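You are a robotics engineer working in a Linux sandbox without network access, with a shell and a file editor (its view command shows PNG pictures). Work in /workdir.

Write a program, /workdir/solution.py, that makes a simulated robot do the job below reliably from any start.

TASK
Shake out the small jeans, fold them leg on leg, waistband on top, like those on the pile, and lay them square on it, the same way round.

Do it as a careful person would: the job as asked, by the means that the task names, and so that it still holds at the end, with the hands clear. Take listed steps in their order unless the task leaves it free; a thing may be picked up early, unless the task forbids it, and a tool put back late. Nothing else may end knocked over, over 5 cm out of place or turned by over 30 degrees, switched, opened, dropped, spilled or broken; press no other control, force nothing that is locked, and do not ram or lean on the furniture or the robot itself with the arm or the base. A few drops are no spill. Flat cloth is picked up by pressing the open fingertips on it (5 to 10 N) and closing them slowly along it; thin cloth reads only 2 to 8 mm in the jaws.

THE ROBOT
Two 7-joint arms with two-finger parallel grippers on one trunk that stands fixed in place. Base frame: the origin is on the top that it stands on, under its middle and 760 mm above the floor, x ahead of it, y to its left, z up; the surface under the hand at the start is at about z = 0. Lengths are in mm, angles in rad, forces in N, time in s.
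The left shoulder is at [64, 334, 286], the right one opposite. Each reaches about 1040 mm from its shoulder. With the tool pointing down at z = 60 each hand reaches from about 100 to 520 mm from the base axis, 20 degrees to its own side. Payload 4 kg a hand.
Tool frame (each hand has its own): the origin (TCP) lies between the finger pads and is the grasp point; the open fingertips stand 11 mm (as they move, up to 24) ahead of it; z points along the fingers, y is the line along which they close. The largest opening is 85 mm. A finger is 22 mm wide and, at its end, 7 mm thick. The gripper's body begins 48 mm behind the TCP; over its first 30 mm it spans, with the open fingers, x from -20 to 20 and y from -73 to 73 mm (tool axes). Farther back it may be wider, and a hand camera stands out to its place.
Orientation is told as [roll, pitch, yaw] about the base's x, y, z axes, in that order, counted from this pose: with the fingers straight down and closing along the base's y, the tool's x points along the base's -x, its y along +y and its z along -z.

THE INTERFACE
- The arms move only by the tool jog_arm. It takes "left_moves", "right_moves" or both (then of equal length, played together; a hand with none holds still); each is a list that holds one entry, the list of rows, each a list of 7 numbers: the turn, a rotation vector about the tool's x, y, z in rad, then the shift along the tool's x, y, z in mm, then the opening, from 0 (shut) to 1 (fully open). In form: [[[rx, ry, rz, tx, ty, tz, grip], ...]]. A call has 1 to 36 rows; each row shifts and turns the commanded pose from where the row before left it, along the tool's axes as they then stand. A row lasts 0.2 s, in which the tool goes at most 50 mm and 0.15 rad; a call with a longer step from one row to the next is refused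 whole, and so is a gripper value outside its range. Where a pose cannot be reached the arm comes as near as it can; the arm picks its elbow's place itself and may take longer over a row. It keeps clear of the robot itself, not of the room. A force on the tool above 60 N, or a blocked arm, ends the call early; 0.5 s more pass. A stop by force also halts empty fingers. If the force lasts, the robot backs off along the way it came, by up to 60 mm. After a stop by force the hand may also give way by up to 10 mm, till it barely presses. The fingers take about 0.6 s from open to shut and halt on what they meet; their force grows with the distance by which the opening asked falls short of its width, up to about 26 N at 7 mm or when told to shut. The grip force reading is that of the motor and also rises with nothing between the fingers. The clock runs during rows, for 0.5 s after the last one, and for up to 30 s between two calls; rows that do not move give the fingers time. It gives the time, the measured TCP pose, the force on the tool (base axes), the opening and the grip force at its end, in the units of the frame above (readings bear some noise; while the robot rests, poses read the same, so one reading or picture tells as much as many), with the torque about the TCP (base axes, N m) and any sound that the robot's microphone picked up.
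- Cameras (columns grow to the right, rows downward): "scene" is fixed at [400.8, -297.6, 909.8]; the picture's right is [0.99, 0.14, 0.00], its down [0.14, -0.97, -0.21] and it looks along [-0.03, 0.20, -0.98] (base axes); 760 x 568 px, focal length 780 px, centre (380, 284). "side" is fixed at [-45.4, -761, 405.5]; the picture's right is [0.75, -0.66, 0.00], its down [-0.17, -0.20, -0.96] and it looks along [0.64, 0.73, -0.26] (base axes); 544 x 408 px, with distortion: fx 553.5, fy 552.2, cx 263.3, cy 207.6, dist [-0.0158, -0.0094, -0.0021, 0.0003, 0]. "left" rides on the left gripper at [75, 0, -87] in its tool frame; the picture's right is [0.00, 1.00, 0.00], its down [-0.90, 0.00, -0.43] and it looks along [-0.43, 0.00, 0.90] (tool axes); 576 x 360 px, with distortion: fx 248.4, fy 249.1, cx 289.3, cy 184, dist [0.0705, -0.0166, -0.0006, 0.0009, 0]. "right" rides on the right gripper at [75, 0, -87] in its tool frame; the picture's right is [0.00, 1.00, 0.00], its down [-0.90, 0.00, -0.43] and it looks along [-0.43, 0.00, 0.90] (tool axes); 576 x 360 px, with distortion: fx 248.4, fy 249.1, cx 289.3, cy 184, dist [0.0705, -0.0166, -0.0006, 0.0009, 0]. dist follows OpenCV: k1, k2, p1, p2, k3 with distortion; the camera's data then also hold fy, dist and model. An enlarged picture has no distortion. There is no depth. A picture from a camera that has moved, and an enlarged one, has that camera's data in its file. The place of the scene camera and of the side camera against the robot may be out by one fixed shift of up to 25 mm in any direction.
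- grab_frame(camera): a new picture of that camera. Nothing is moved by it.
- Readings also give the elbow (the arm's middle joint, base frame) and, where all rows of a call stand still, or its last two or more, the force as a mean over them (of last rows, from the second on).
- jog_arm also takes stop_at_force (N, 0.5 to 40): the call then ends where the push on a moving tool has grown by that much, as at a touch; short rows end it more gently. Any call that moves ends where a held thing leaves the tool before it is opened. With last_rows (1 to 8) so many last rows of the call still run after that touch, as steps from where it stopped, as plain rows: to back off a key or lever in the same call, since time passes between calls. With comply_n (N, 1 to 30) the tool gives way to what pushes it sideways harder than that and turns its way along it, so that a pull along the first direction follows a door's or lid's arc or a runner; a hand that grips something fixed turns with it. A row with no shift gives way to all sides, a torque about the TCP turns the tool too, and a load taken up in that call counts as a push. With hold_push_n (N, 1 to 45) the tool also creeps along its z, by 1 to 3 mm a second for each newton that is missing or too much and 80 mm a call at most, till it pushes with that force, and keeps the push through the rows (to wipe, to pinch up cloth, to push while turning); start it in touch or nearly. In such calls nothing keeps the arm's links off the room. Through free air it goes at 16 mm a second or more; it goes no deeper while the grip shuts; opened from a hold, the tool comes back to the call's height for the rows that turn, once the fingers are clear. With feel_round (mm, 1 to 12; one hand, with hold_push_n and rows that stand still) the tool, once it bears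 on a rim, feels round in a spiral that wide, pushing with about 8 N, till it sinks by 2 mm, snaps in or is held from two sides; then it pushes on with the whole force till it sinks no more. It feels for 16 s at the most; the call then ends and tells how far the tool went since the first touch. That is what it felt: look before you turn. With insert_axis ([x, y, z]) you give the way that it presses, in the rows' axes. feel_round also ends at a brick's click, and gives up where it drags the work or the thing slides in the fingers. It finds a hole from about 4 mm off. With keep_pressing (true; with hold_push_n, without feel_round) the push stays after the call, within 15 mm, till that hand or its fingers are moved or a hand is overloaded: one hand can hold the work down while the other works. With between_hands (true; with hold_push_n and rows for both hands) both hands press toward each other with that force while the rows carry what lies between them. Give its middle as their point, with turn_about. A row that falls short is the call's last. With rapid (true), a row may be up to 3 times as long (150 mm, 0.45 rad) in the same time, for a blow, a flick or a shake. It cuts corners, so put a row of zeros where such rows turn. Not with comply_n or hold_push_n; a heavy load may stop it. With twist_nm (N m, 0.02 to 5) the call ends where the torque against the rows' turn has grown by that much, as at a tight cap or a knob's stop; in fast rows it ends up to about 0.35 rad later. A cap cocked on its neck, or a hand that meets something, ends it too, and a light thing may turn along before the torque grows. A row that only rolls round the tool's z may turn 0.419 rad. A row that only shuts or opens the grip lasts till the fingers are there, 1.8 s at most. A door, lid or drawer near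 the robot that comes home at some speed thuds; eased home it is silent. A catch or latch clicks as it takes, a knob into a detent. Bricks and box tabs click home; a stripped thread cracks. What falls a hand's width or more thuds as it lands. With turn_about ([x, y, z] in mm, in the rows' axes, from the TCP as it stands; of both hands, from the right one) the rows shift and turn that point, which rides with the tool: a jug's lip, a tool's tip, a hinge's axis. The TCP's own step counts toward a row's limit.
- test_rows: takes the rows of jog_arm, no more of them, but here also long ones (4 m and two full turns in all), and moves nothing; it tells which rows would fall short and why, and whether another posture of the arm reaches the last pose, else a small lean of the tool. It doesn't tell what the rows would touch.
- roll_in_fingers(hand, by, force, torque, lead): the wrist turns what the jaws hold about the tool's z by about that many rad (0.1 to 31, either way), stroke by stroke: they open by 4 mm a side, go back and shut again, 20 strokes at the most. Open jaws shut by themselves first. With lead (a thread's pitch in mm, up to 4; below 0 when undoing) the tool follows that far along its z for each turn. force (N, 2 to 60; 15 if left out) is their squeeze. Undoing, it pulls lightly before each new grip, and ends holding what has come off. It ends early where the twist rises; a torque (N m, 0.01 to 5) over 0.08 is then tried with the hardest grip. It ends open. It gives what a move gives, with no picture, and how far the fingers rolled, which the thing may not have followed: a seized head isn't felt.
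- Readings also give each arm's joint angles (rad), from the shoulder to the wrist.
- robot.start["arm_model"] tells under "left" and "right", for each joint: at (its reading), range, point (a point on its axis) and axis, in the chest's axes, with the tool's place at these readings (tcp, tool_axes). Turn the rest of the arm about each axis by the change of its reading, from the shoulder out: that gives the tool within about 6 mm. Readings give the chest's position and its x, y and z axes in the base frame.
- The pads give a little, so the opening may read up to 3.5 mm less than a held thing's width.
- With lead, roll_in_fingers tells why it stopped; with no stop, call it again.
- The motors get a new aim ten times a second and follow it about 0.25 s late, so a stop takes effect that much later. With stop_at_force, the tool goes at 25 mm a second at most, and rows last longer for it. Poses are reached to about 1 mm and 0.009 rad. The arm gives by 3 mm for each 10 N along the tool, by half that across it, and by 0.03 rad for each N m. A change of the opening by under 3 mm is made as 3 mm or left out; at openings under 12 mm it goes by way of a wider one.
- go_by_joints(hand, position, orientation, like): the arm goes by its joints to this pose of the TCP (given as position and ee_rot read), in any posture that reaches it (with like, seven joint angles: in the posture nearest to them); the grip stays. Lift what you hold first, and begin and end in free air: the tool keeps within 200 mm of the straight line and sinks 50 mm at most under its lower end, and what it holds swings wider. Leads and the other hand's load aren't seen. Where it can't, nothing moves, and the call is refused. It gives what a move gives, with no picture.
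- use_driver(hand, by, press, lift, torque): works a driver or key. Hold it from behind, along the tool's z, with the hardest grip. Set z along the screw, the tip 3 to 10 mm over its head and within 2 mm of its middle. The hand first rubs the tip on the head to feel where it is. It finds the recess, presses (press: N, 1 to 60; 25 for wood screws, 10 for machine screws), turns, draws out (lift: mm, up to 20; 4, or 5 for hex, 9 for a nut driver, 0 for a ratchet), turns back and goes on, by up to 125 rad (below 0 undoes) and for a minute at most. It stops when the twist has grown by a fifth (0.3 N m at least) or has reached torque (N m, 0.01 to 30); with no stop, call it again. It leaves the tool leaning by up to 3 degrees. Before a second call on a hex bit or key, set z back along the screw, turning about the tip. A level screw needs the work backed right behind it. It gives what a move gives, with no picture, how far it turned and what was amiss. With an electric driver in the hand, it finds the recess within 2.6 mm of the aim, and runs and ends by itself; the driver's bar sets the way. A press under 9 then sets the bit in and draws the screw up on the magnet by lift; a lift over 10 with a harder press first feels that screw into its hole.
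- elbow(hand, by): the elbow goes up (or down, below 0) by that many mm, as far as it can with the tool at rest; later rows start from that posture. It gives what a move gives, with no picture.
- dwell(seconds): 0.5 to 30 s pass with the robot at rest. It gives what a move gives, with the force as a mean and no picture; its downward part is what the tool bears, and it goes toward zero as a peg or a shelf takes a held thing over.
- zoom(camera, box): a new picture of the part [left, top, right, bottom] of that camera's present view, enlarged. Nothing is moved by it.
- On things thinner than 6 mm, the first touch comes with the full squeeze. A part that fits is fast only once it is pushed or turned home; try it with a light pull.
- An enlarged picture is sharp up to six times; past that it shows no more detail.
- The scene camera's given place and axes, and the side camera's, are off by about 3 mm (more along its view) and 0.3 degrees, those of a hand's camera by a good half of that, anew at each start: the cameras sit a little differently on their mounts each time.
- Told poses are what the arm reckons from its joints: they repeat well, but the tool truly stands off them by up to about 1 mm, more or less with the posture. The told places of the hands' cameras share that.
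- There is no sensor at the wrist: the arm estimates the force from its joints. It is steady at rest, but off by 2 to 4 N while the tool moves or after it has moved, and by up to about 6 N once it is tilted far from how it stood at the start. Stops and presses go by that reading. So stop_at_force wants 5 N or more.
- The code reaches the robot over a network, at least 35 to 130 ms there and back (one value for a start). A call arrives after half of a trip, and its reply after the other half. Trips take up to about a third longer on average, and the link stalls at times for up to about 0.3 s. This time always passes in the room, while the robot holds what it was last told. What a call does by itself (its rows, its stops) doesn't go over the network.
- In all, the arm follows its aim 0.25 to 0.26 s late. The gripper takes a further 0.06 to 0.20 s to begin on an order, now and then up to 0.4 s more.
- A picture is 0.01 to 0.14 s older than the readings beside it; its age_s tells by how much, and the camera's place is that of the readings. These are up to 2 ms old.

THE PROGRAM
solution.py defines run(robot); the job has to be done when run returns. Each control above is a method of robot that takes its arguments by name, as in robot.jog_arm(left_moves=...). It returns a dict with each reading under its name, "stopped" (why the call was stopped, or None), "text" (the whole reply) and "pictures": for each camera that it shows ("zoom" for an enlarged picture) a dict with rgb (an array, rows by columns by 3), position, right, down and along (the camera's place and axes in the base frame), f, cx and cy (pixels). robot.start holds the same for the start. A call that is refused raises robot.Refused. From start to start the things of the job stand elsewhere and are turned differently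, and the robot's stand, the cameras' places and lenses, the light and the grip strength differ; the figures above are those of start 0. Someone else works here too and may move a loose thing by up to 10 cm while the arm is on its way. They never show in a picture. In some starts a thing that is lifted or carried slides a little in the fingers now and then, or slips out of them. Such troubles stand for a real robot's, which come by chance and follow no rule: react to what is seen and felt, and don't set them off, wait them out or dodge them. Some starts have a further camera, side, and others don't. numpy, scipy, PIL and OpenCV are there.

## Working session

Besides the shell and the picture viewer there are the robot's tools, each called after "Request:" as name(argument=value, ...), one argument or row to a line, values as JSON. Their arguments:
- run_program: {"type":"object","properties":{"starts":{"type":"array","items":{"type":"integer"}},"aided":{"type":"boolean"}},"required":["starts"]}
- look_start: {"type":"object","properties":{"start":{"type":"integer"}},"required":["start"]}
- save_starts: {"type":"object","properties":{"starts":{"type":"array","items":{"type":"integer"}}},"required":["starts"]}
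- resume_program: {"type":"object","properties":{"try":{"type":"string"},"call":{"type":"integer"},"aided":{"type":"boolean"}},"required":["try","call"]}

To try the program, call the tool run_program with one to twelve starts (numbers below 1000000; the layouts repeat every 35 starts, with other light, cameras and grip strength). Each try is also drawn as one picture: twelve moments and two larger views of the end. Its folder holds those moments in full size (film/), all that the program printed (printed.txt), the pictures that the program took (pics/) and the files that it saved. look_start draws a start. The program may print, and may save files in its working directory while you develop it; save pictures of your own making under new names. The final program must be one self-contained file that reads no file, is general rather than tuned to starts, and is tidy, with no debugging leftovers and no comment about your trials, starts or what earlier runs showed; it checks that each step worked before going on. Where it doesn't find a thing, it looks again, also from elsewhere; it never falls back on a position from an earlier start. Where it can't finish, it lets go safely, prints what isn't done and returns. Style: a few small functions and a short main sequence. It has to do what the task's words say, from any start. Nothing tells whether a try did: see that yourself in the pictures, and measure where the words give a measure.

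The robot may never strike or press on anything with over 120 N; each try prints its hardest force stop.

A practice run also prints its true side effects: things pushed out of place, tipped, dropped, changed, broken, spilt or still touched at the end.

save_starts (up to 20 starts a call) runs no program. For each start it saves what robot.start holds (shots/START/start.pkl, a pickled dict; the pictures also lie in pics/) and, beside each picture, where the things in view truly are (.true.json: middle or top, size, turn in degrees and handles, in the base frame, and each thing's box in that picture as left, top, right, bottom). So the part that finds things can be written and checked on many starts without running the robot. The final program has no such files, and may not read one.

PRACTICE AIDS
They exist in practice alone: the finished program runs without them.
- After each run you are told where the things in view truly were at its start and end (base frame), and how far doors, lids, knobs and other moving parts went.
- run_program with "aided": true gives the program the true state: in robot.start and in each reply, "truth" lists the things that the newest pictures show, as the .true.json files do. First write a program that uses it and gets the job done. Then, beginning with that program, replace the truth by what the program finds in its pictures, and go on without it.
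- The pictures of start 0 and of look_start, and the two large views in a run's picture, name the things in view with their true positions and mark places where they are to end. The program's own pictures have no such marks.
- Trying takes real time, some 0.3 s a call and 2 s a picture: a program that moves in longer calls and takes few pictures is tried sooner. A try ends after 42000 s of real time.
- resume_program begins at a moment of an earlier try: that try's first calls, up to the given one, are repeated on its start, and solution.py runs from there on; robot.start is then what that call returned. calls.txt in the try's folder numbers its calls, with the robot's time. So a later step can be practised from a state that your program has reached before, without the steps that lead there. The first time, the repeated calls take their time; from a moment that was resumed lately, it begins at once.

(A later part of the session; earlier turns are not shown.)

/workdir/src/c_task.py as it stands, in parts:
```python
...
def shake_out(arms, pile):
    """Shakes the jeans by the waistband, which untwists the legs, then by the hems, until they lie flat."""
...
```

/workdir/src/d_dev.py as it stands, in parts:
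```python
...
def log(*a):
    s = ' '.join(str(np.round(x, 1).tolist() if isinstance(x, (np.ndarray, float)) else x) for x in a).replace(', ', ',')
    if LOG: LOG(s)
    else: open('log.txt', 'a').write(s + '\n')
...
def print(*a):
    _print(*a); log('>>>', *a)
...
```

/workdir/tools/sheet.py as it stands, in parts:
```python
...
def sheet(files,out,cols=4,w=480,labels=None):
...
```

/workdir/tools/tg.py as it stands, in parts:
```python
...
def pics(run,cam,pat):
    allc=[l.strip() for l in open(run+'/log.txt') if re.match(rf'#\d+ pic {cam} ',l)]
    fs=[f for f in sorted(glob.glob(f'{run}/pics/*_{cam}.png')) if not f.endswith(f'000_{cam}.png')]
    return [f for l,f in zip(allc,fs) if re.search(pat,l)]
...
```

View /workdir/viz/a.png

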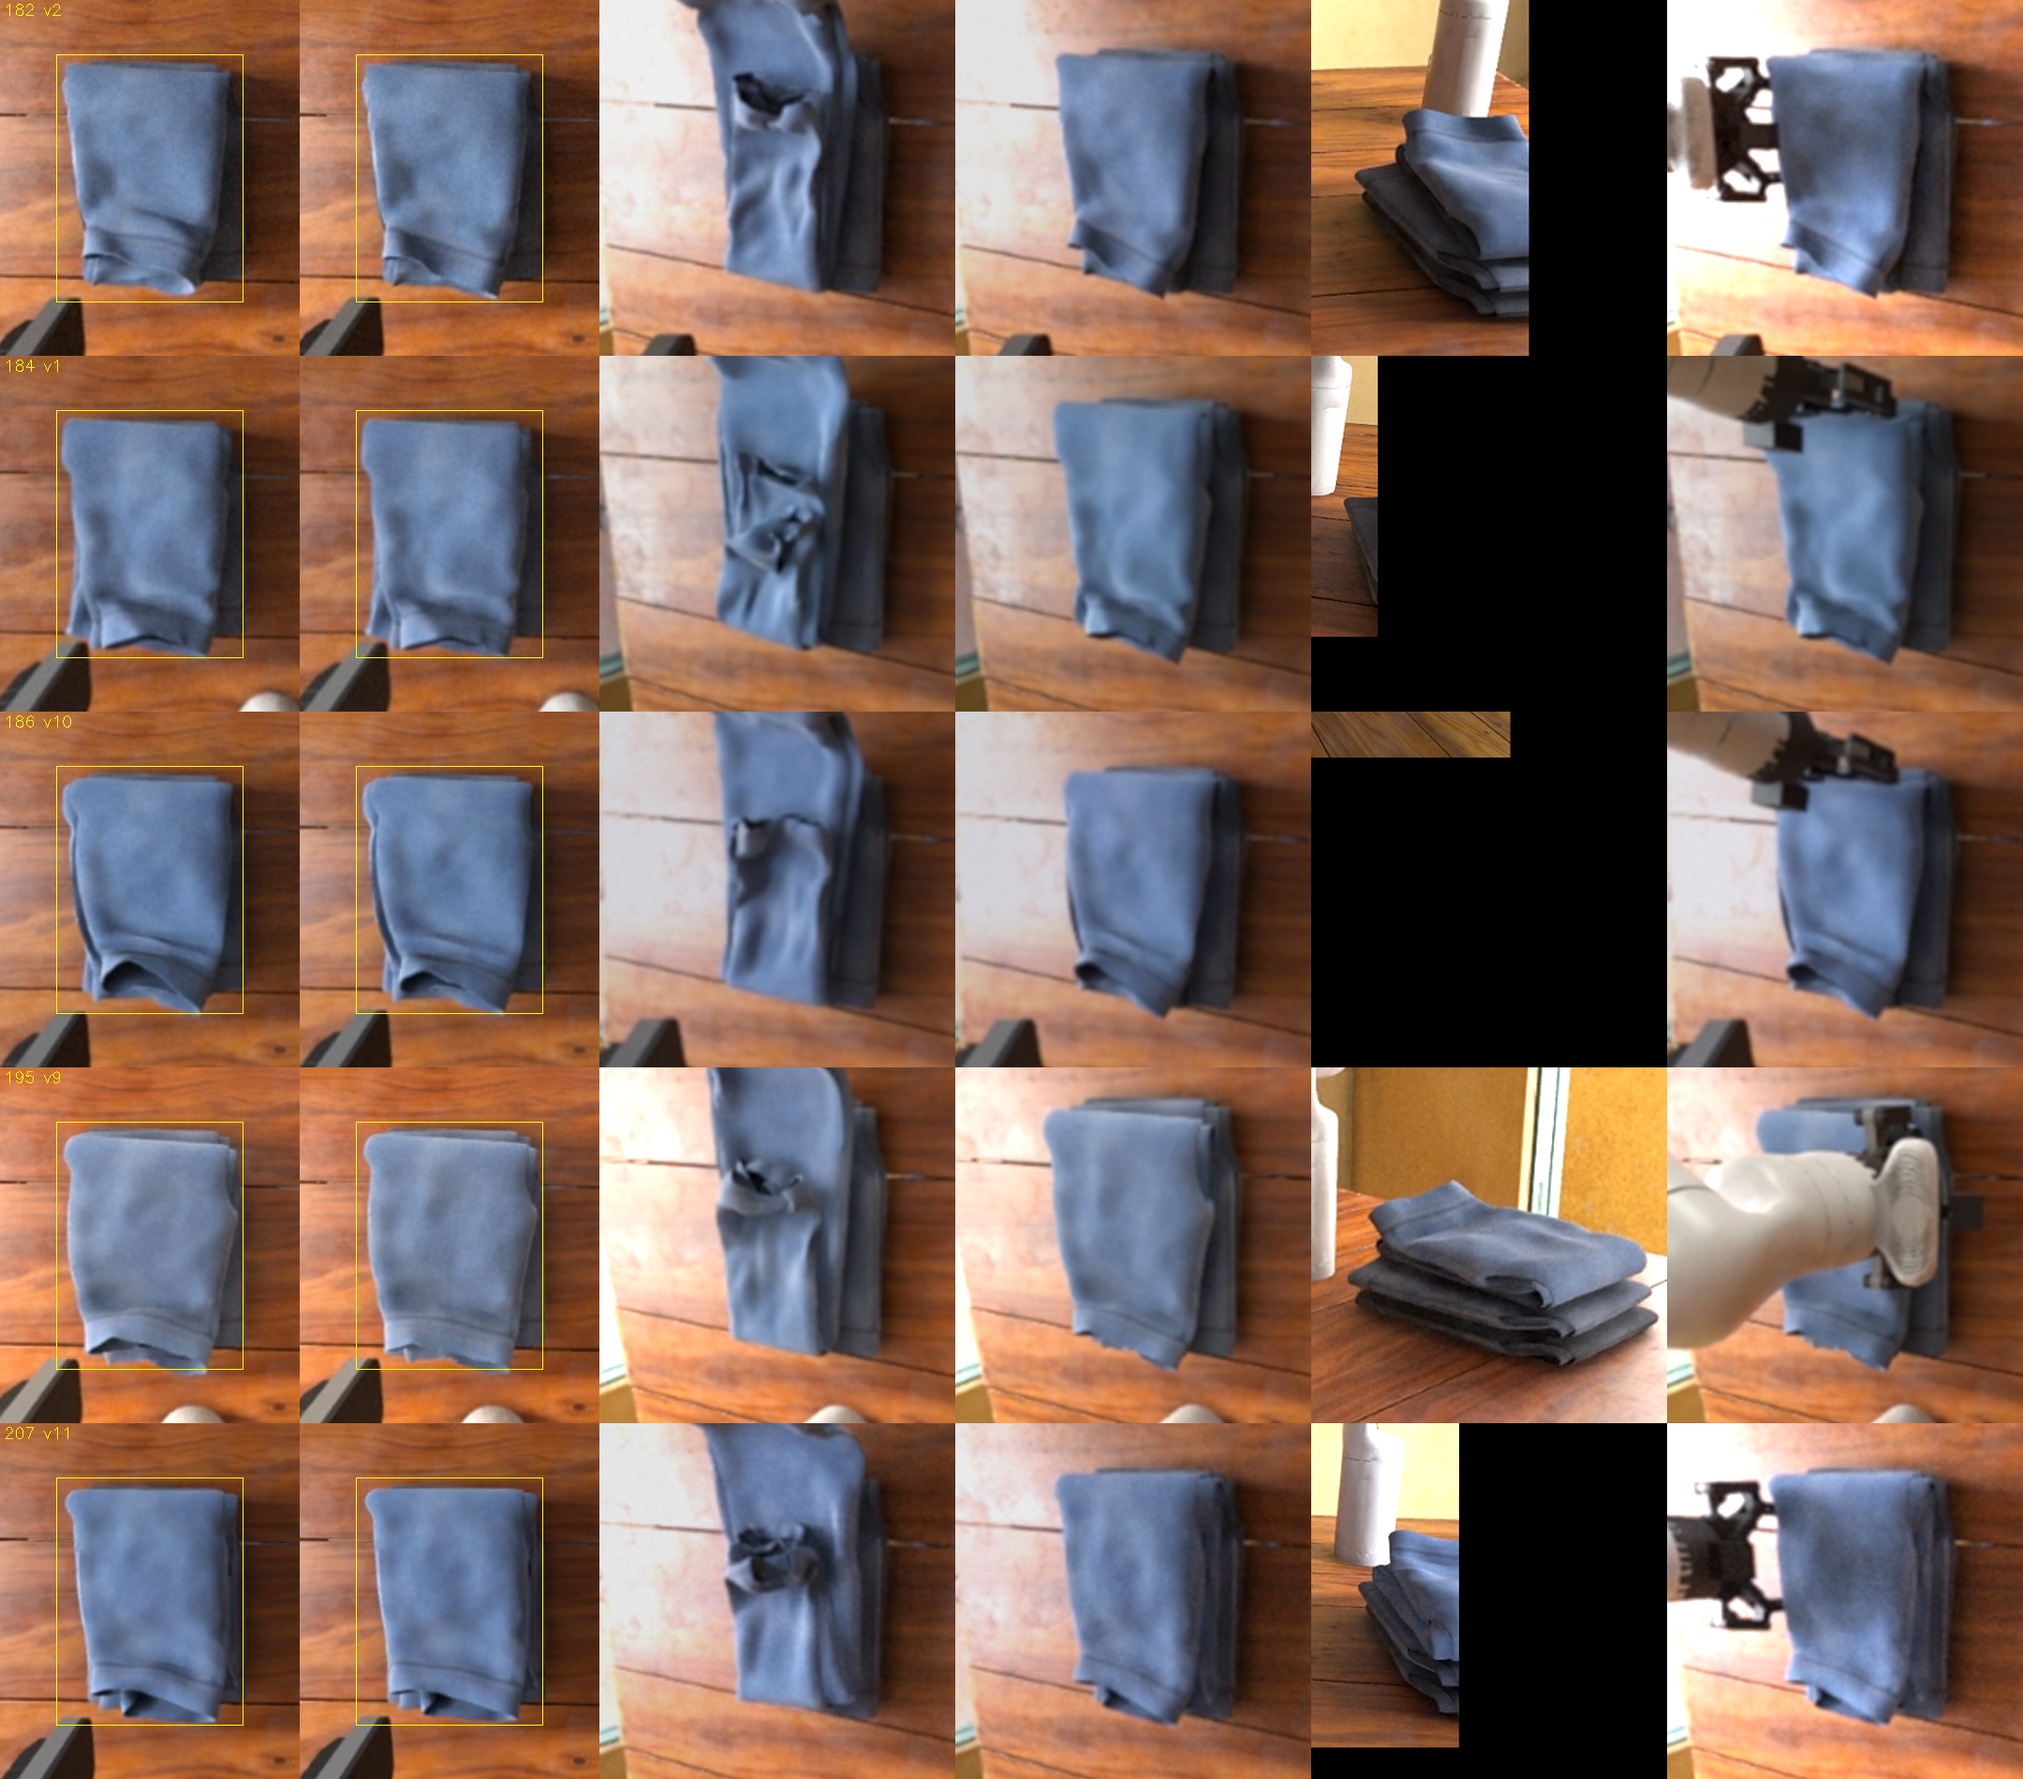

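```bash
cd /workdir; for s in 182 184 186 195 207; do echo == $s; python3 - $s <<'E'
import sys,re
L=open(f'/workdir/runs/016_start{sys.argv[1]}/log.txt').read().split('\n'); on=0
for i,l in enumerate(L):
    if 'find_fold' in l: on=1
    if on and l.startswith('    T'):
        t=eval(l.strip()[2:]); print(L[i-1][:60].ljust(60),t['top_z'],t['own_corners'][2:],t['neck'],t['corners'] if 'overhang' in L[i-1] or 'final' in L[i-1] else '')
E
done 2>&1 | cut -c1-230; ls runs/016_start195/film runs/016_start195
```

```text
== 182
#108 pic scene pre fold_legs.stroke_out                      49 [[289, 23, 49], [268, 27, 15]] [392, 45, 10] 
#114 pic left follow_pile                                    48 [[284, 24, 48], [268, 27, 15]] [391, 45, 11] 
#124 pic right lift_strip                                    247 [[299, -156, 235], [292, -146, 193]] [375, -149, 196] 
#127 pic left U                                              370 [[589, 200, 336], [600, 201, 303]] [598, 119, 303] 
#130 pic scene pre stack.stroke_out                          239 [[659, 199, 225], [670, 199, 192]] [666, 118, 191] 
#136 pic right hems                                          239 [[659, 199, 225], [670, 199, 192]] [666, 117, 191] 
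#138 pic right held                                          138 [[436, 189, 125], [447, 198, 112]] [444, 109, 103] 
#139 pic scene pre stack.stroke_out                          138 [[436, 189, 125], [447, 198, 112]] [444, 109, 103] 
#140 pic side pre stack.stroke_out                           138 [[436, 189, 125], [447, 198, 111]] [444, 109, 103] 
#145 pic left tidy.overhang                                  138 [[313, 219, 91], [346, 223, 110]] [332, 116, 134] [[303, 111, 71], [538, 81, 67], [547, 257, 81], [310, 242, 66]]
#152 pic left tidy.tidy.overhang                             127 [[312, 219, 89], [346, 224, 110]] [316, 116, 122] [[303, 111, 70], [538, 81, 67], [548, 255, 69], [310, 242, 66]]
#167 pic right nudged                                        127 [[312, 219, 90], [346, 223, 110]] [315, 116, 122] 
#171 pic left tidy.overhang                                  127 [[312, 219, 89], [346, 224, 110]] [316, 116, 122] [[303, 111, 70], [538, 81, 67], [547, 255, 69], [310, 242, 66]]
== 184
#97 pic scene pre fold_legs.stroke_out                       41 [[256, 252, 36], [284, 273, 16]] [379, 265, 30] 
#103 pic left follow_pile                                    39 [[255, 255, 33], [284, 273, 15]] [381, 265, 28] 
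#113 pic right lift_strip                                    249 [[244, 67, 224], [270, 64, 195]] [338, 70, 201] 
#116 pic left U                                              350 [[489, 531, 320], [483, 503, 294]] [494, 438, 305] 
#119 pic scene pre stack.stroke_out                          239 [[559, 530, 209], [553, 502, 182]] [563, 438, 193] 
#125 pic right hems                                          239 [[560, 530, 209], [553, 502, 182]] [563, 438, 193] 
#127 pic right held                                          131 [[325, 524, 108], [326, 497, 87]] [333, 430, 91] 
#128 pic scene pre stack.stroke_out                          131 [[325, 524, 108], [326, 497, 87]] [334, 430, 91] 
#134 pic left tidy.overhang                                  130 [[205, 530, 91], [220, 502, 121]] [194, 406, 93] [[194, 406, 93], [433, 382, 68], [452, 560, 73], [217, 567, 65]]
#141 pic left tidy.tidy.overhang                             127 [[205, 530, 90], [218, 503, 120]] [193, 406, 90] [[193, 406, 90], [433, 382, 68], [451, 560, 74], [216, 567, 64]]
#156 pic right nudged                                        127 [[204, 530, 90], [218, 503, 119]] [192, 406, 89] 
#157 pic side nudged                                         127 [[204, 530, 90], [218, 503, 119]] [192, 406, 89] 
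#160 pic left tidy.overhang                                  127 [[205, 530, 90], [218, 503, 119]] [192, 406, 90] [[192, 406, 90], [432, 383, 69], [451, 560, 74], [216, 567, 64]]
== 186
#143 pic left fold_legs.find_fold.scan                       33 [[552, 251, 10], [293, 265, 18]] [420, 263, 2] 
#151 pic scene pre fold_legs.stroke_out                      57 [[280, 248, 54], [288, 266, 13]] [403, 265, 21] 
#152 pic side pre fold_legs.stroke_out                       57 [[280, 248, 55], [287, 266, 13]] [403, 265, 21] 
#157 pic left follow_pile                                    53 [[274, 251, 49], [286, 266, 12]] [400, 266, 22] 
#167 pic right lift_strip                                    257 [[283, 69, 255], [300, 77, 201]] [355, 74, 213] 
#170 pic left U                                              362 [[637, 458, 360], [642, 436, 312]] [644, 391, 323] 
#173 pic scene pre stack.stroke_out                          251 [[707, 458, 248], [712, 436, 201]] [713, 392, 212] 
#179 pic right hems                                          251 [[707, 458, 248], [712, 436, 200]] [713, 392, 212] 
#181 pic right held                                          146 [[471, 447, 144], [479, 435, 98]] [481, 376, 104] 
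#182 pic scene pre stack.stroke_out                          146 [[471, 447, 144], [479, 435, 98]] [480, 376, 104] 
#183 pic side pre stack.stroke_out                           146 [[471, 447, 144], [479, 435, 98]] [481, 376, 104] 
#188 pic left tidy.overhang                                  127 [[357, 476, 89], [389, 456, 122]] [356, 361, 114] [[358, 495, 64], [353, 352, 64], [588, 329, 67], [587, 511, 80]]
#195 pic left tidy.tidy.overhang                             129 [[357, 476, 89], [386, 458, 122]] [353, 357, 110] [[347, 359, 102], [589, 329, 67], [588, 511, 79], [358, 495, 64]]
#210 pic right nudged                                        129 [[356, 476, 89], [385, 458, 122]] [351, 357, 108] 
#211 pic side nudged                                         129 [[356, 476, 89], [385, 458, 122]] [351, 357, 108] 
#214 pic left tidy.overhang                                  129 [[357, 476, 89], [386, 458, 122]] [352, 357, 110] [[347, 359, 102], [588, 329, 67], [588, 511, 77], [358, 495, 64]]
== 195
#94 pic scene pre fold_legs.stroke_out                       52 [[282, 206, 50], [271, 214, 15]] [393, 224, 7] 
#95 pic side pre fold_legs.stroke_out                        52 [[282, 205, 50], [271, 214, 15]] [393, 224, 7] 
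#100 pic left follow_pile                                    52 [[285, 202, 50], [272, 214, 16]] [394, 224, 6] 
#110 pic right lift_strip                                    253 [[302, 17, 253], [289, 40, 206]] [365, 33, 198] 
#113 pic left U                                              365 [[481, 395, 359], [502, 407, 308]] [503, 330, 307] 
#116 pic scene pre stack.stroke_out                          249 [[549, 396, 248], [570, 406, 195]] [573, 330, 196] 
#117 pic side pre stack.stroke_out                           249 [[549, 396, 248], [571, 406, 195]] [573, 330, 196] 
#122 pic right hems                                          249 [[549, 396, 247], [571, 407, 195]] [573, 329, 196] 
#124 pic right held                                          139 [[313, 387, 139], [334, 408, 116]] [336, 307, 94] 
#131 pic left tidy.overhang                                  136 [[199, 411, 83], [226, 417, 123]] [211, 305, 118] [[196, 306, 105], [429, 275, 65], [444, 453, 71], [201, 441, 70]]
#138 pic left tidy.tidy.overhang                             133 [[202, 411, 84], [226, 419, 120]] [208, 303, 114] [[195, 303, 99], [430, 275, 63], [445, 453, 70], [201, 441, 70]]
#153 pic right nudged                                        133 [[202, 411, 83], [226, 420, 120]] [208, 304, 115] 
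#157 pic left tidy.overhang                                  133 [[202, 411, 84], [226, 419, 120]] [208, 303, 114] [[195, 303, 100], [430, 276, 64], [445, 453, 69], [201, 441, 70]]
== 207
#140 pic scene pre fold_legs.stroke_out                      40 [[315, 184, 17], [288, 191, 12]] [412, 193, 8] 
#141 pic side pre fold_legs.stroke_out                       40 [[316, 184, 17], [288, 190, 13]] [412, 193, 8] 
#146 pic left follow_pile                                    42 [[316, 184, 17], [289, 190, 13]] [413, 193, 5] 
#156 pic right lift_strip                                    254 [[302, -15, 211], [289, 1, 195]] [375, -12, 187] 
#159 pic left U                                              353 [[574, 396, 319], [586, 411, 298]] [588, 324, 296] 
#162 pic scene pre stack.stroke_out                          242 [[643, 396, 208], [655, 410, 187]] [657, 324, 186] 
#163 pic side pre stack.stroke_out                           241 [[643, 396, 208], [655, 410, 187]] [657, 324, 186] 
#168 pic right hems                                          242 [[643, 396, 208], [655, 410, 187]] [658, 324, 186] 
#170 pic right held                                          130 [[409, 388, 99], [425, 410, 96]] [429, 313, 84] 
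#171 pic scene pre stack.stroke_out                          130 [[409, 388, 98], [425, 410, 96]] [429, 313, 84] 
#172 pic side pre stack.stroke_out                           130 [[409, 388, 98], [424, 410, 96]] [429, 313, 84] 
#177 pic left tidy.overhang                                  125 [[317, 387, 108], [333, 420, 110]] [318, 305, 122] [[304, 427, 64], [327, 273, 63], [541, 273, 70], [544, 459, 74]]
#184 pic left tidy.tidy.overhang                             123 [[318, 388, 107], [334, 421, 107]] [319, 304, 121] [[304, 427, 64], [327, 273, 63], [542, 273, 69], [545, 459, 73]]
#199 pic right nudged                                        123 [[318, 387, 107], [334, 421, 108]] [318, 304, 120] 
#203 pic left tidy.overhang                                  123 [[318, 388, 107], [334, 421, 108]] [318, 304, 121] [[304, 427, 64], [327, 273, 63], [542, 273, 69], [546, 459, 72]]
runs/016_start195:
calls.txt
film
film.png
log.txt
pics
printed.txt
solution.py

runs/016_start195/film:
00_0s.png
01_22s.png
02_44s.png
03_64s.png
04_107s.png
05_128s.png
06_173s.png
07_212s.png
08_237s.png
09_270s.png
10_302s.png
11_335s.png
```

View /workdir/runs/016_start195/film.png

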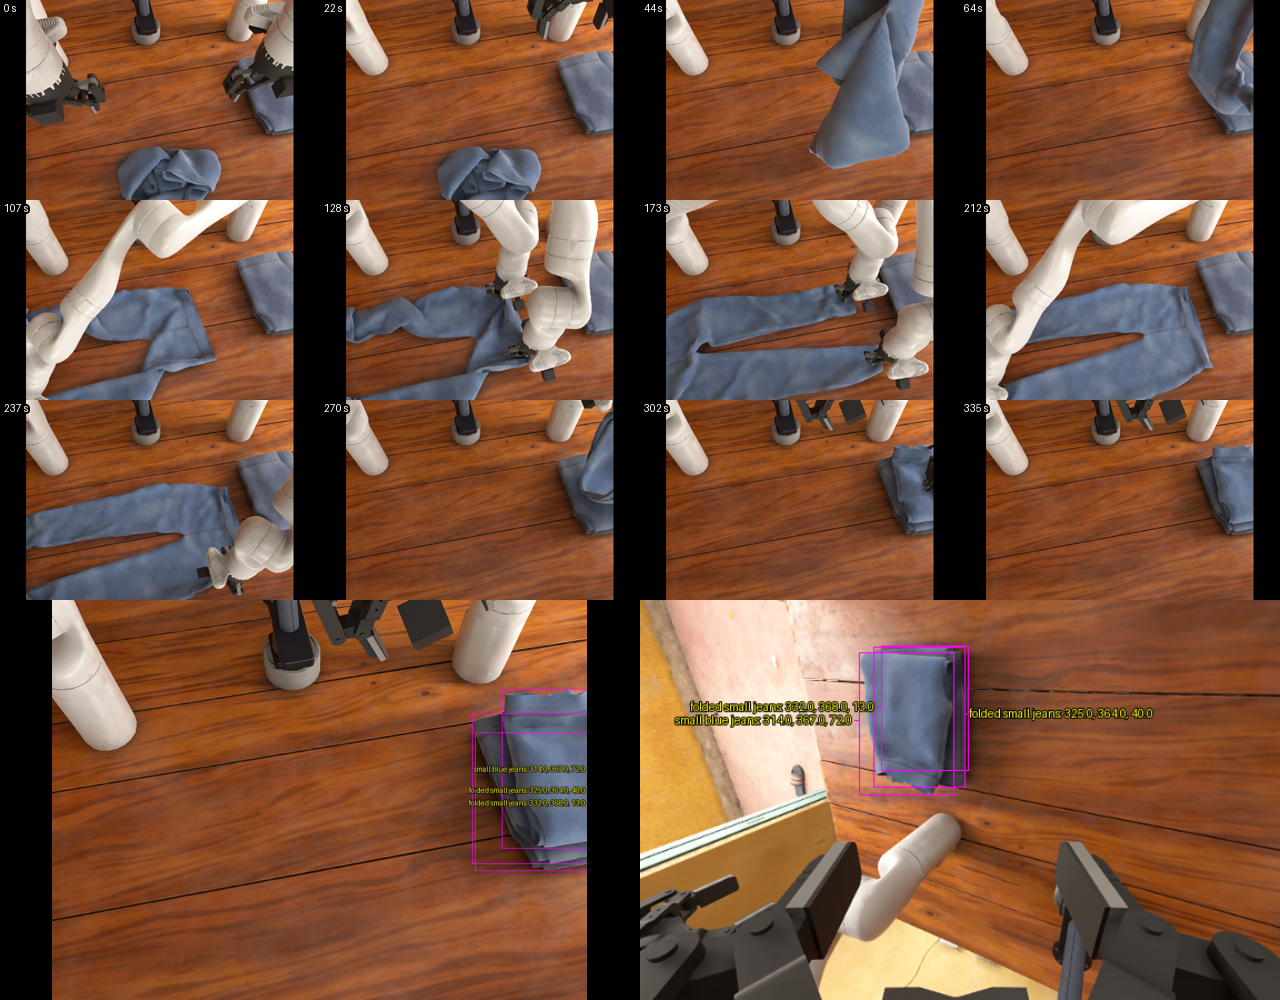

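```bash
cd /workdir; for r in runs/013_* runs/014_* runs/015_*; do python3 - $r <<'E'
import sys,re
L=open(sys.argv[1]+'/log.txt').read().split('\n'); on=0; out=[]
for i,l in enumerate(L):
    if 'follow_pile' in l: on=1
    if on and l.startswith('    T') and re.search('follow|smooth|inspect|pat|iron|final',L[i-1]):
        t=eval(l.strip()[2:]); out.append(f"{L[i-1].split()[-1][-14:]}:{t['top_z']}/{t['neck'][2]}")
if len(out)>1: print(sys.argv[1][5:],*out)
E
done 2>&1 | cut -c1-230; sed -n '/^def lift_strip/,/^def loosen/p' tools/old/c15.py
```

```text
013_start141 follow_pile:35/2 pat:132/93 pat:131/94 pat:132/95 pat:132/95
013_start142 follow_pile:44/15 pat:123/121 pat:121/105
013_start143 follow_pile:51/3 pat:122/117 pat:119/115 pat:116/108 pat:117/109
013_start144 follow_pile:49/2 pat:112/109
013_start153 follow_pile:46/4 pat:123/113 pat:123/112 pat:114/100
013_start161 follow_pile:54/7 pat:120/114 pat:117/106
013_start167 follow_pile:52/2 pat:132/111 pat:121/105 pat:120/105
013_start172 follow_pile:46/2 pat:124/104 pat:124/103 pat:124/105 pat:124/105
014_start180 follow_pile:67/2 th.corner_view:153/104 th.corner_view:122/34 pat:117/30 pat:117/30 .inspect:117/30
014_start185 follow_pile:51/3 th.corner_view:122/111 th.corner_view:121/111 pat:121/104 pat:121/104 .inspect:116/104
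014_start187 follow_pile:44/19 th.corner_view:130/98 th.corner_view:114/56 pat:113/56 .inspect:113/56
015_start145 follow_pile:38/2 th.corner_view:127/121 ironed:113/111 th.corner_view:124/116 ironed:105/101 th.corner_view:114/107 nspect.inspect:114/107 nspect.inspect:114/108 nspect.inspect:114/107 ct.corner_view:114/108 ct.corner
015_start151 follow_pile:40/2 th.corner_view:124/124 ironed:117/117 ironed:117/117 th.corner_view:116/116 ironed:111/111 th.corner_view:113/113 nspect.inspect:112/112 ct.corner_view:111/111
015_start156 follow_pile:41/2 th.corner_view:118/111 ironed:113/110 ironed:113/110 th.corner_view:116/110 ironed:112/107 ironed:111/107 th.corner_view:111/108 nspect.inspect:112/108 nspect.inspect:111/108 ct.corner_view:112/108 ct
015_start158 follow_pile:37/2 th.corner_view:116/110 ironed:111/107 ironed:111/107 th.corner_view:115/109 ironed:114/108 ironed:112/107 th.corner_view:112/108 nspect.inspect:113/107 nspect.inspect:113/107 ct.corner_view:111/106
015_start165 follow_pile:44/14 th.corner_view:126/111 ironed:117/100 th.corner_view:124/105 ironed:116/87 th.corner_view:122/100 nspect.inspect:121/101 ct.corner_view:120/104
015_start169 follow_pile:40/2 th.corner_view:112/103 ironed:105/101 th.corner_view:107/102 ironed:99/95 th.corner_view:105/101 nspect.inspect:106/101 ct.corner_view:107/101
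015_start174 follow_pile:50/2 th.corner_view:128/126 ironed:119/118 th.corner_view:125/125 ironed:124/124 ironed:123/123 th.corner_view:124/124 nspect.inspect:124/124 ct.corner_view:122/122
def lift_strip(arms, pile):
    """Takes the folded jeans by both ends, through all layers. Tells how far from its end each hand holds them."""
    lean = -np.clip((distance(pile.centre, SHOULDER['right'][:2]) - 580) / 330, 0, .7) * X
    for hem_inset in (32, 55, 72):
        strip = find_strip(arms, pile)
        way = toward(strip.waist, strip.hem)
        inset = {'left': clear_inset(pile, {'left': (strip.waist, way)}, 80, 55), 'right': hem_inset}
        edges = {'left': (strip.waist + inset['left'] * way, way), 'right': (strip.hem - hem_inset * way, -way)}
        pinch(arms, edges, 80, 0, True, {'right': lean}, 8)
        pinched = {h: arms.pose(h) for h in HANDS}
        if all(map(arms.holds, HANDS)):
            arms.move(240, **{h: [arms.shifted(h, raised(SIDE[h] * 150 * way, 200))] for h in HANDS})
            extra(arms, 'lifted', 'left')
            if not left_behind(arms.picture('right'), strip.hem, -way) and arms.now['left_grip_width'] > 5.8:
                return strip, {h: inset[h] + 40 for h in HANDS}, pinched
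            arms.move(200, **{h: [pose._replace(at=pose.at + 15 * UP)] for h, pose in pinched.items()})
        print('Pinching again: the fingers have not caught all layers')
        stroke_out(arms, {h: -SIDE[h] * way for h in HANDS}, 45, 60)
    raise Trouble('the fingers do not catch both legs')


def on_pile(pile, x, y, z):
    return raised(pile.centre + x * pile.along + y * left_of(pile.along), PILE_TOP + z)


def stack(arms, pile, strip, held, pinched):
    """Lowers the middle of the strip onto the pile, then folds the hems in and the waistband over them."""
    def hanging(hand, reach, drop=0):
        """Where a hand holds its half of the strip over the pile, reach away from the strip's middle."""
        return on_pile(pile, 12 + SIDE[hand] * reach, strip.bulge - sway[hand], height[hand] - drop)

    length, way = distance(strip.waist, strip.hem), toward(strip.hem, strip.waist)
    slack = {'left': 368 - held['left'], 'right': length - 378 - held['right']}
    reach = {h: 48 * np.arcsinh(slack[h] / 48) for h in HANDS}
    height = {h: np.hypot(slack[h], 48) - 48 for h in HANDS}
    turn = wrap(heading(pile.along) - heading(way))
    lean = {h: norm(pinched[h].lean) * unit(heading(pinched[h].lean) + turn) for h in HANDS}
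    middle, sway = sum(arms.pose(h).at[:2] for h in HANDS) / 2, dict.fromkeys(HANDS, 0)
    arms.move(240, **{h: [Pose(raised(middle + SIDE[h] * reach[h] * way, height[h] + 115)),
                          Pose(raised((middle + pile.centre) / 2 + SIDE[h] * reach[h] * unit(heading(way) + turn / 2),
                                      height[h] + 115), pinched[h].yaw + turn / 2),
                          Pose(hanging(h, reach[h], -37), pinched[h].yaw + turn, lean[h])] for h in HANDS})
    sway = {h: 40 * (arms.pose(h).lean - lean[h]) @ left_of(pile.along) for h in HANDS}
    log('   sway', sway, lean)
    arms.play({h: [arms.pose(h)._replace(at=hanging(h, reach[h], -37))] * 5 for h in HANDS})
    extra(arms, 'U', 'side', 'left', 'right')
    arms.move(120, left=[Pose(hanging('left', reach['left'])), Pose(hanging('left', 185, 75))],
              right=[Pose(hanging('right', reach['right'])), Pose(hanging('right', reach['right'], 65))])
    arms.move(140, right=[Pose(on_pile(pile, length - 652 - held['right'], strip.bulge, 26))])
    stroke_out(arms, {'right': pile.along}, 40, 90)
    arms.move(400, right=[look_pose('right', pile.centre + 60 * X - 290 * Y)])
    extra(arms, 'hems', 'right')
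    arms.move(140, left=[Pose(on_pile(pile, 100, strip.bulge - 8, height['left'] - 50)),
                         Pose(on_pile(pile, held['left'] - 125, strip.bulge - 12, 38))])
    extra(arms, 'held', 'right')
    stroke_out(arms, {'left': -pile.along}, 60, 78)


def iron(arms, pile, x):
    """Pins the top layer down at x with one finger, while the other strokes it toward the waistband."""
    touch(arms, {'left': (on_pile(pile, x, -15, 0)[:2], -pile.along)}, 8, z=PILE_TOP + 18, slope=.17)
    pinned, line = arms.pose('left'), arms.turn('left').apply((0, 1, 0))
    line *= np.sign(line[2])
    arms.play({'left': [pinned._replace(at=pinned.at + (gap - 8) / 2 * line, gap=gap) for gap in np.linspace(15, FULL, 8)]})
    extra(arms, 'ironed', 'side', 'right')
    lift_clear(arms, ['left'])


def slide(arms, pile, x, by, push=PUSH):
    """Presses on the top layer at x and shifts it along the pile."""
    touch(arms, {'left': (on_pile(pile, x, -5, 0)[:2], left_of(pile.along))}, FULL, z=PILE_TOP + 20)
    pressed = arms.pose('left')
    arms.play({'left': [pressed._replace(at=pressed.at + raised(step * pile.along)) for step in np.linspace(0, by, 6)]},
              hold_push_n=push)
    lift_clear(arms, ['left'])


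def smooth(arms, pile):
    """Strokes the waistband flat and presses the far fold down."""
    rumpled(corner_view(arms, pile, FAR_RIGHT), pile)
    for x in (10, -35):
        iron(arms, pile, x)
        rumpled(corner_view(arms, pile, FAR_RIGHT), pile)
    slide(arms, pile, 100, 0)


def inspect(arms, pile):
    views = {corner: corner_view(arms, pile, corner) for corner in (NEAR_LEFT, FAR_RIGHT)}
    out = max(overhang(picture, pile, corner) for corner, picture in views.items())
    check(rumpled(views[FAR_RIGHT], pile) < .52, 'the waistband does not lie flat')
    check(out < 17, 'the jeans stick out over the pile by %.0f mm' % out)


def loosen(arms, pile):
```

```bash
cd /workdir; sed -n '/find_hems {/,$p' runs/016_start193/log.txt | sed -E 's/ (E|q)\[[^]]*\]//g' | cut -c1-250; sed -n '/find_hems {/,$p' runs/016_start205/log.txt | sed -E 's/ (E|q)\[[^]]*\]//g' | cut -c1-250; cat > /tmp/s33.py <<'E'
import sys; sys.path.insert(0,'/workdir/tools')
from tg import *
ims=[];lab=[]
for s in (193,205,188):
    r=f'/workdir/runs/016_start{s}'
    for cam,pat in (('scene','hems.stroke_out'),('side','hems.stroke_out'),('right',' shake_out.scan')):
        f=pics(r,cam,pat); ims.append(cv2.imread(f[0]) if f else np.zeros((400,540,3),np.uint8)); lab.append(f'{s} {cam}')
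sheet(ims,'/workdir/viz/a.png',3,600,lab)
E
python3 /tmp/s33.py
```

```text
   = find_hems {'left':(([507.84,255.74]),([0.03,-0.99])),'right':(([307.24,271.39]),([-0.04,-0.99]))}
#67 [171.3/5075] shake_out.lay_by_hems.pinch.touch.move s0 l:[507,247,116] w44.0 F[-2,-1,0] L[0,0] Y2 r:[306,262,115] w44.4 F[-2,-1,-1] L[0,0] Y-3 
#68 [173.3/5096] shake_out.lay_by_hems.pinch.touch.move s0 l:[509,247,7] w44.0 F[-1,-1,1] L[0,0] Y2 r:[307,262,5] w44.4 F[0,-1,1] L[0,0] Y-3 
#69 [174.7/5130] shake_out.lay_by_hems.pinch.touch.rest s0 l:[509,246,3] w44.0 F[-2,-2,7] L[0,0] Y2 r:[307,263,2] w44.4 F[-1,-1,5] L[0,0] Y-3 
#70 [177.3/5257] shake_out.lay_by_hems.pinch s0 l:[511,229,5] w2.4 F[-1,1,7] L[0,0] Y2 r:[307,246,4] w2.4 F[-2,0,8] L[0,0] Y-3 
#71 [178.9/5383] shake_out.lay_by_hems.move s0 l:[510,229,39] w2.4 F[-2,0,-1] L[0,0] Y2 r:[307,244,37] w2.0 F[0,-4,2] L[0,0] Y-3 
#72 [182.3/5567] shake_out.lay_by_hems.shake_and_lay.move s1 l:[504,363,784] w2.4 F[0,1,-4] L[48,-66] Y26 r:[295,361,786] w2.4 F[0,-2,-1] L[8,79] Y-0 
#73 [198.5/6428] shake_out.lay_by_hems.shake_and_lay.shake s0 l:[503,363,783] w2.4 F[1,2,-3] L[48,-66] Y26 r:[295,362,785] w2.4 F[0,-4,-2] L[8,79] Y-0 
#74 [200.9/6539] shake_out.lay_by_hems.shake_and_lay.through.move s0 l:[506,341,602] w2.4 F[1,2,-3] L[45,-72] Y26 r:[296,341,600] w2.4 F[-1,-2,-3] L[5,73] Y0 
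#75 [202.1/6596] shake_out.lay_by_hems.shake_and_lay.rest s0 l:[505,342,601] w2.4 F[2,2,-4] L[45,-72] Y26 r:[296,341,600] w2.4 F[-1,-2,-3] L[5,73] Y0 
#76 [204.5/6702] shake_out.lay_by_hems.shake_and_lay.through.move s0 l:[505,341,714] w2.4 F[0,0,-7] L[45,-74] Y26 r:[295,341,714] w2.4 F[-1,-4,-3] L[5,72] Y-0 
#77 pic left swing
    T {'centre': [413,351,382],'corners': [[242,354,709],[245,333,233],[591,338,235],[516,418,468]],'top_z': 734,'own_corners': [[246,347,732],[496,376,701],[555,324,40],[309,337,27]],'lies_open': 0.12,'neck': [432,311,26]}
#78 [208.3/6887] shake_out.lay_by_hems.shake_and_lay.through.move s0 l:[501,-64,338] w2.4 F[-1,0,-3] L[15,-30] Y4 r:[296,-65,339] w2.0 F[0,-1,0] L[-12,24] Y-0 
#79 [211.2/7038] shake_out.lay_by_hems.shake_and_lay.through.move s0 l:[502,-362,11] w2.4 F[-2,0,0] L[11,-19] Y-0 r:[296,-364,13] w2.0 F[-2,1,2] L[-8,8] Y0 
#80 [212.3/7108] shake_out.lay_by_hems.shake_and_lay.raise_elbow s0 l:[502,-361,10] w2.4 F[-2,-1,0] L[11,-19] Y-0 r:[296,-364,13] w2.0 F[-2,-1,2] L[-8,8] Y0  !!right hand out of reach,approached as far as the arm can:row 1
#81 pic scene pre shake_out.lay_by_hems.stroke_out
    T {'centre': [412,-68,9],'corners': [[245,-338,15],[533,-356,13],[558,268,5],[312,277,13]],'top_z': 47,'own_corners': [[309,-342,34],[499,-334,33],[559,267,13],[311,275,22]],'lies_open': 0.85,'neck': [432,272,2]}
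#82 pic side pre shake_out.lay_by_hems.stroke_out
#83 [214.1/7199] shake_out.lay_by_hems.stroke_out s0 l:[502,-361,10] w14.4 F[-2,-1,0] L[11,-19] Y-0 r:[296,-364,13] w14.0 F[-2,-2,2] L[-8,8] Y0 
#84 [215.7/7264] shake_out.lay_by_hems.stroke_out.move s0 l:[503,-404,16] w40.4 F[-1,0,-2] L[14,-25] Y-0 r:[295,-407,14] w40.0 F[0,-1,-1] L[-8,8] Y0 
#85 [217.0/7311] shake_out.lay_by_hems.stroke_out.lift_clear.move s0 l:[505,-409,120] w84.8 F[-1,0,-2] L[15,-26] Y0 r:[294,-405,115] w85.2 F[0,-2,0] L[-8,7] Y0 
#86 [220.9/7354] shake_out.scan.swing s0 l:[379,217,450] w84.8 F[-2,0,0] L[10,0] Y0 r:[295,-406,126] w85.2 F[-1,-1,0] L[-8,7] Y0 
#87 [223.9/7368] shake_out.scan.swing s0 l:[379,216,450] w84.8 F[-2,0,0] L[10,0] Y0 r:[379,-274,450] w85.2 F[0,-1,0] L[10,0] Y-0 
#88 pic left shake_out.scan
    T {'centre': [411,-70,8],'corners': [[241,-416,13],[510,-389,13],[558,268,5],[312,277,13]],'top_z': 41,'own_corners': [[241,-415,21],[482,-365,24],[559,267,13],[311,275,22]],'lies_open': 0.88,'neck': [432,272,2]}
#89 pic right shake_out.scan
   flat 694.6 256.1 [266.2,323.6,359.4,259.4,233.6,246.4,205.2] 88.0
>>> Shaking again: the jeans do not lie flat
>>> time up
   = find_hems {'left':(([528.51,-94.52]),([-0.04,-0.99])),'right':(([368.33,-90.01]),([-0.03,-0.99]))}
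#64 [163.7/5103] shake_out.lay_by_hems.pinch.touch.move s5 l:[528,-102,115] w44.3 F[-1,-1,0] L[0,0] Y-3 r:[371,-100,115] w44.1 F[-2,0,0] L[0,0] Y-2 
#65 [165.1/5124] shake_out.lay_by_hems.pinch.touch.move s0 l:[528,-104,7] w44.3 F[0,-1,2] L[0,0] Y-3 r:[367,-99,6] w44.1 F[0,-1,2] L[0,0] Y-2 
#66 [166.4/5192] shake_out.lay_by_hems.pinch.touch.rest s0 l:[528,-105,5] w44.7 F[-1,-1,6] L[0,0] Y-3 r:[368,-99,4] w44.3 F[-1,-1,5] L[0,0] Y-2 
#67 [169.5/5406] shake_out.lay_by_hems.pinch s0 l:[528,-122,8] w8.8 F[0,1,6] L[0,0] Y-3 r:[367,-117,6] w4.4 F[-1,1,7] L[0,0] Y-2 
#68 [171.0/5502] shake_out.lay_by_hems.move s0 l:[527,-123,41] w4.0 F[-1,-1,-1] L[0,0] Y-3 r:[366,-117,41] w4.4 F[-2,2,0] L[0,0] Y-2 
#69 [175.7/5864] shake_out.lay_by_hems.shake_and_lay.move s0 l:[471,235,785] w3.6 F[1,1,-4] L[36,-75] Y26 r:[324,234,785] w4.4 F[-1,0,0] L[5,71] Y-0 
#70 [189.1/6600] shake_out.lay_by_hems.shake_and_lay.shake s0 l:[472,235,784] w3.6 F[1,0,-4] L[36,-75] Y26 r:[323,234,785] w4.4 F[-2,-1,-2] L[5,71] Y0 
#71 [191.2/6713] shake_out.lay_by_hems.shake_and_lay.through.move s0 l:[474,237,654] w3.6 F[1,0,-4] L[37,-77] Y26 r:[325,238,655] w4.4 F[0,0,2] L[4,69] Y-0 
#72 [193.2/6825] shake_out.lay_by_hems.shake_and_lay.rest s0 l:[474,238,654] w3.6 F[2,-1,-4] L[38,-77] Y26 r:[325,239,655] w4.4 F[0,0,2] L[4,69] Y-0 
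#73 [194.8/6917] shake_out.lay_by_hems.shake_and_lay.through.move s0 l:[476,238,769] w3.6 F[1,1,-5] L[38,-78] Y26 r:[326,237,769] w4.4 F[-2,1,2] L[3,69] Y0 
#74 pic left swing
    T {'centre': [412,229,463],'corners': [[299,224,768],[563,206,346],[565,226,343],[277,292,326]],'top_z': 779,'own_corners': [[312,235,770],[492,230,757],[533,209,125],[305,266,111]],'lies_open': 0.09,'neck': [410,206,109]}
#75 [198.4/7141] shake_out.lay_by_hems.shake_and_lay.through.move s0 l:[474,-167,362] w3.1 F[0,1,-2] L[9,-36] Y4 r:[324,-169,364] w4.4 F[-1,0,1] L[-5,31] Y-0 
#76 [201.4/7348] shake_out.lay_by_hems.shake_and_lay.through.move s1 l:[473,-465,13] w3.1 F[0,2,2] L[10,-36] Y-0 r:[325,-471,15] w4.4 F[-1,1,1] L[8,14] Y0 
#77 pic scene pre shake_out.lay_by_hems.stroke_out
    T {'centre': [383,-196,16],'corners': [[297,-475,23],[521,-479,14],[507,120,64],[271,146,17]],'top_z': 81,'own_corners': [[311,-469,15],[485,-459,8],[507,120,64],[271,146,17]],'lies_open': 0.8,'neck': [380,140,55]}
#78 pic side pre shake_out.lay_by_hems.stroke_out
#79 [204.2/7524] shake_out.lay_by_hems.stroke_out s0 l:[472,-464,13] w14.5 F[1,0,2] L[11,-36] Y-0 r:[325,-471,15] w14.5 F[0,0,1] L[8,13] Y0 
#80 [205.8/7598] shake_out.lay_by_hems.stroke_out.move s1 l:[473,-506,24] w40.3 F[0,0,-1] L[14,-43] Y-1 r:[325,-514,19] w40.3 F[-1,1,3] L[8,13] Y0 
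#81 [207.1/7649] shake_out.lay_by_hems.stroke_out.lift_clear.move s0 l:[475,-513,128] w85.3 F[1,0,-2] L[15,-44] Y-0 r:[326,-511,119] w85.3 F[-1,-1,1] L[8,13] Y0 
#82 [211.2/7675] shake_out.lay_by_hems.swing s0 l:[379,-37,450] w85.3 F[0,-1,-1] L[10,0] Y0 r:[325,-513,130] w85.3 F[-1,-1,1] L[8,13] Y0 
#83 pic left shake_out.lay_by_hems
    T {'centre': [383,-198,15],'corners': [[302,-497,8],[516,-514,8],[507,119,64],[271,146,17]],'top_z': 81,'own_corners': [[309,-484,17],[488,-493,23],[507,119,64],[271,146,17]],'lies_open': 0.83,'neck': [380,140,55]}
#84 [213.4/7690] shake_out.lay_by_hems.touch.move s0 l:[379,-37,450] w85.3 F[0,-1,-1] L[10,0] Y0 r:[401,-451,105] w85.3 F[-1,1,1] L[0,3] Y-90 
#85 [215.4/7738] shake_out.lay_by_hems.touch.move s0 l:[379,-37,450] w85.3 F[0,-1,-2] L[10,0] Y0 r:[400,-450,6] w85.3 F[-2,-1,1] L[0,3] Y-90 
#86 [216.8/7793] shake_out.lay_by_hems.touch.rest s0 l:[379,-37,450] w85.3 F[0,-1,-1] L[10,0] Y0 r:[400,-450,2] w85.7 F[-1,-2,5] L[1,3] Y-90 
#87 [220.1/7935] shake_out.lay_by_hems s0 l:[379,-37,450] w85.3 F[0,-1,-2] L[10,0] Y0 r:[403,-696,-2] w87.1 F[-1,6,11] L[1,3] Y-90 
#88 [221.1/7979] shake_out.lay_by_hems.lift_clear.move s0 l:[379,-37,450] w85.3 F[0,-1,-1] L[10,0] Y0 r:[401,-698,103] w85.3 F[-1,-1,3] L[0,3] Y-90 
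#89 [222.3/7988] shake_out.scan.swing s0 l:[379,-137,449] w85.3 F[0,-2,-2] L[16,-5] Y0 r:[401,-698,104] w85.3 F[-1,-1,3] L[0,3] Y-90 
#90 [226.2/8008] shake_out.scan.swing s0 l:[379,-137,450] w85.3 F[0,0,-1] L[16,-6] Y-0 r:[379,-627,450] w85.3 F[0,1,0] L[10,0] Y-0 
#91 pic left shake_out.scan
    T {'centre': [374,-350,9],'corners': [[197,-121,17],[431,-774,19],[508,-753,7],[503,-98,6]],'top_z': 51,'own_corners': [[307,-489,15],[480,-734,23],[500,-97,15],[269,-57,23]],'lies_open': 0.73,'neck': [383,-72,2]}
#92 pic right shake_out.scan
   flat 684.8 245.3 [266.0,355.0,344.4,145.0,136.8,123.2,104.6] 80.0
>>> Shaking again: the jeans do not lie flat
>>> time up
```

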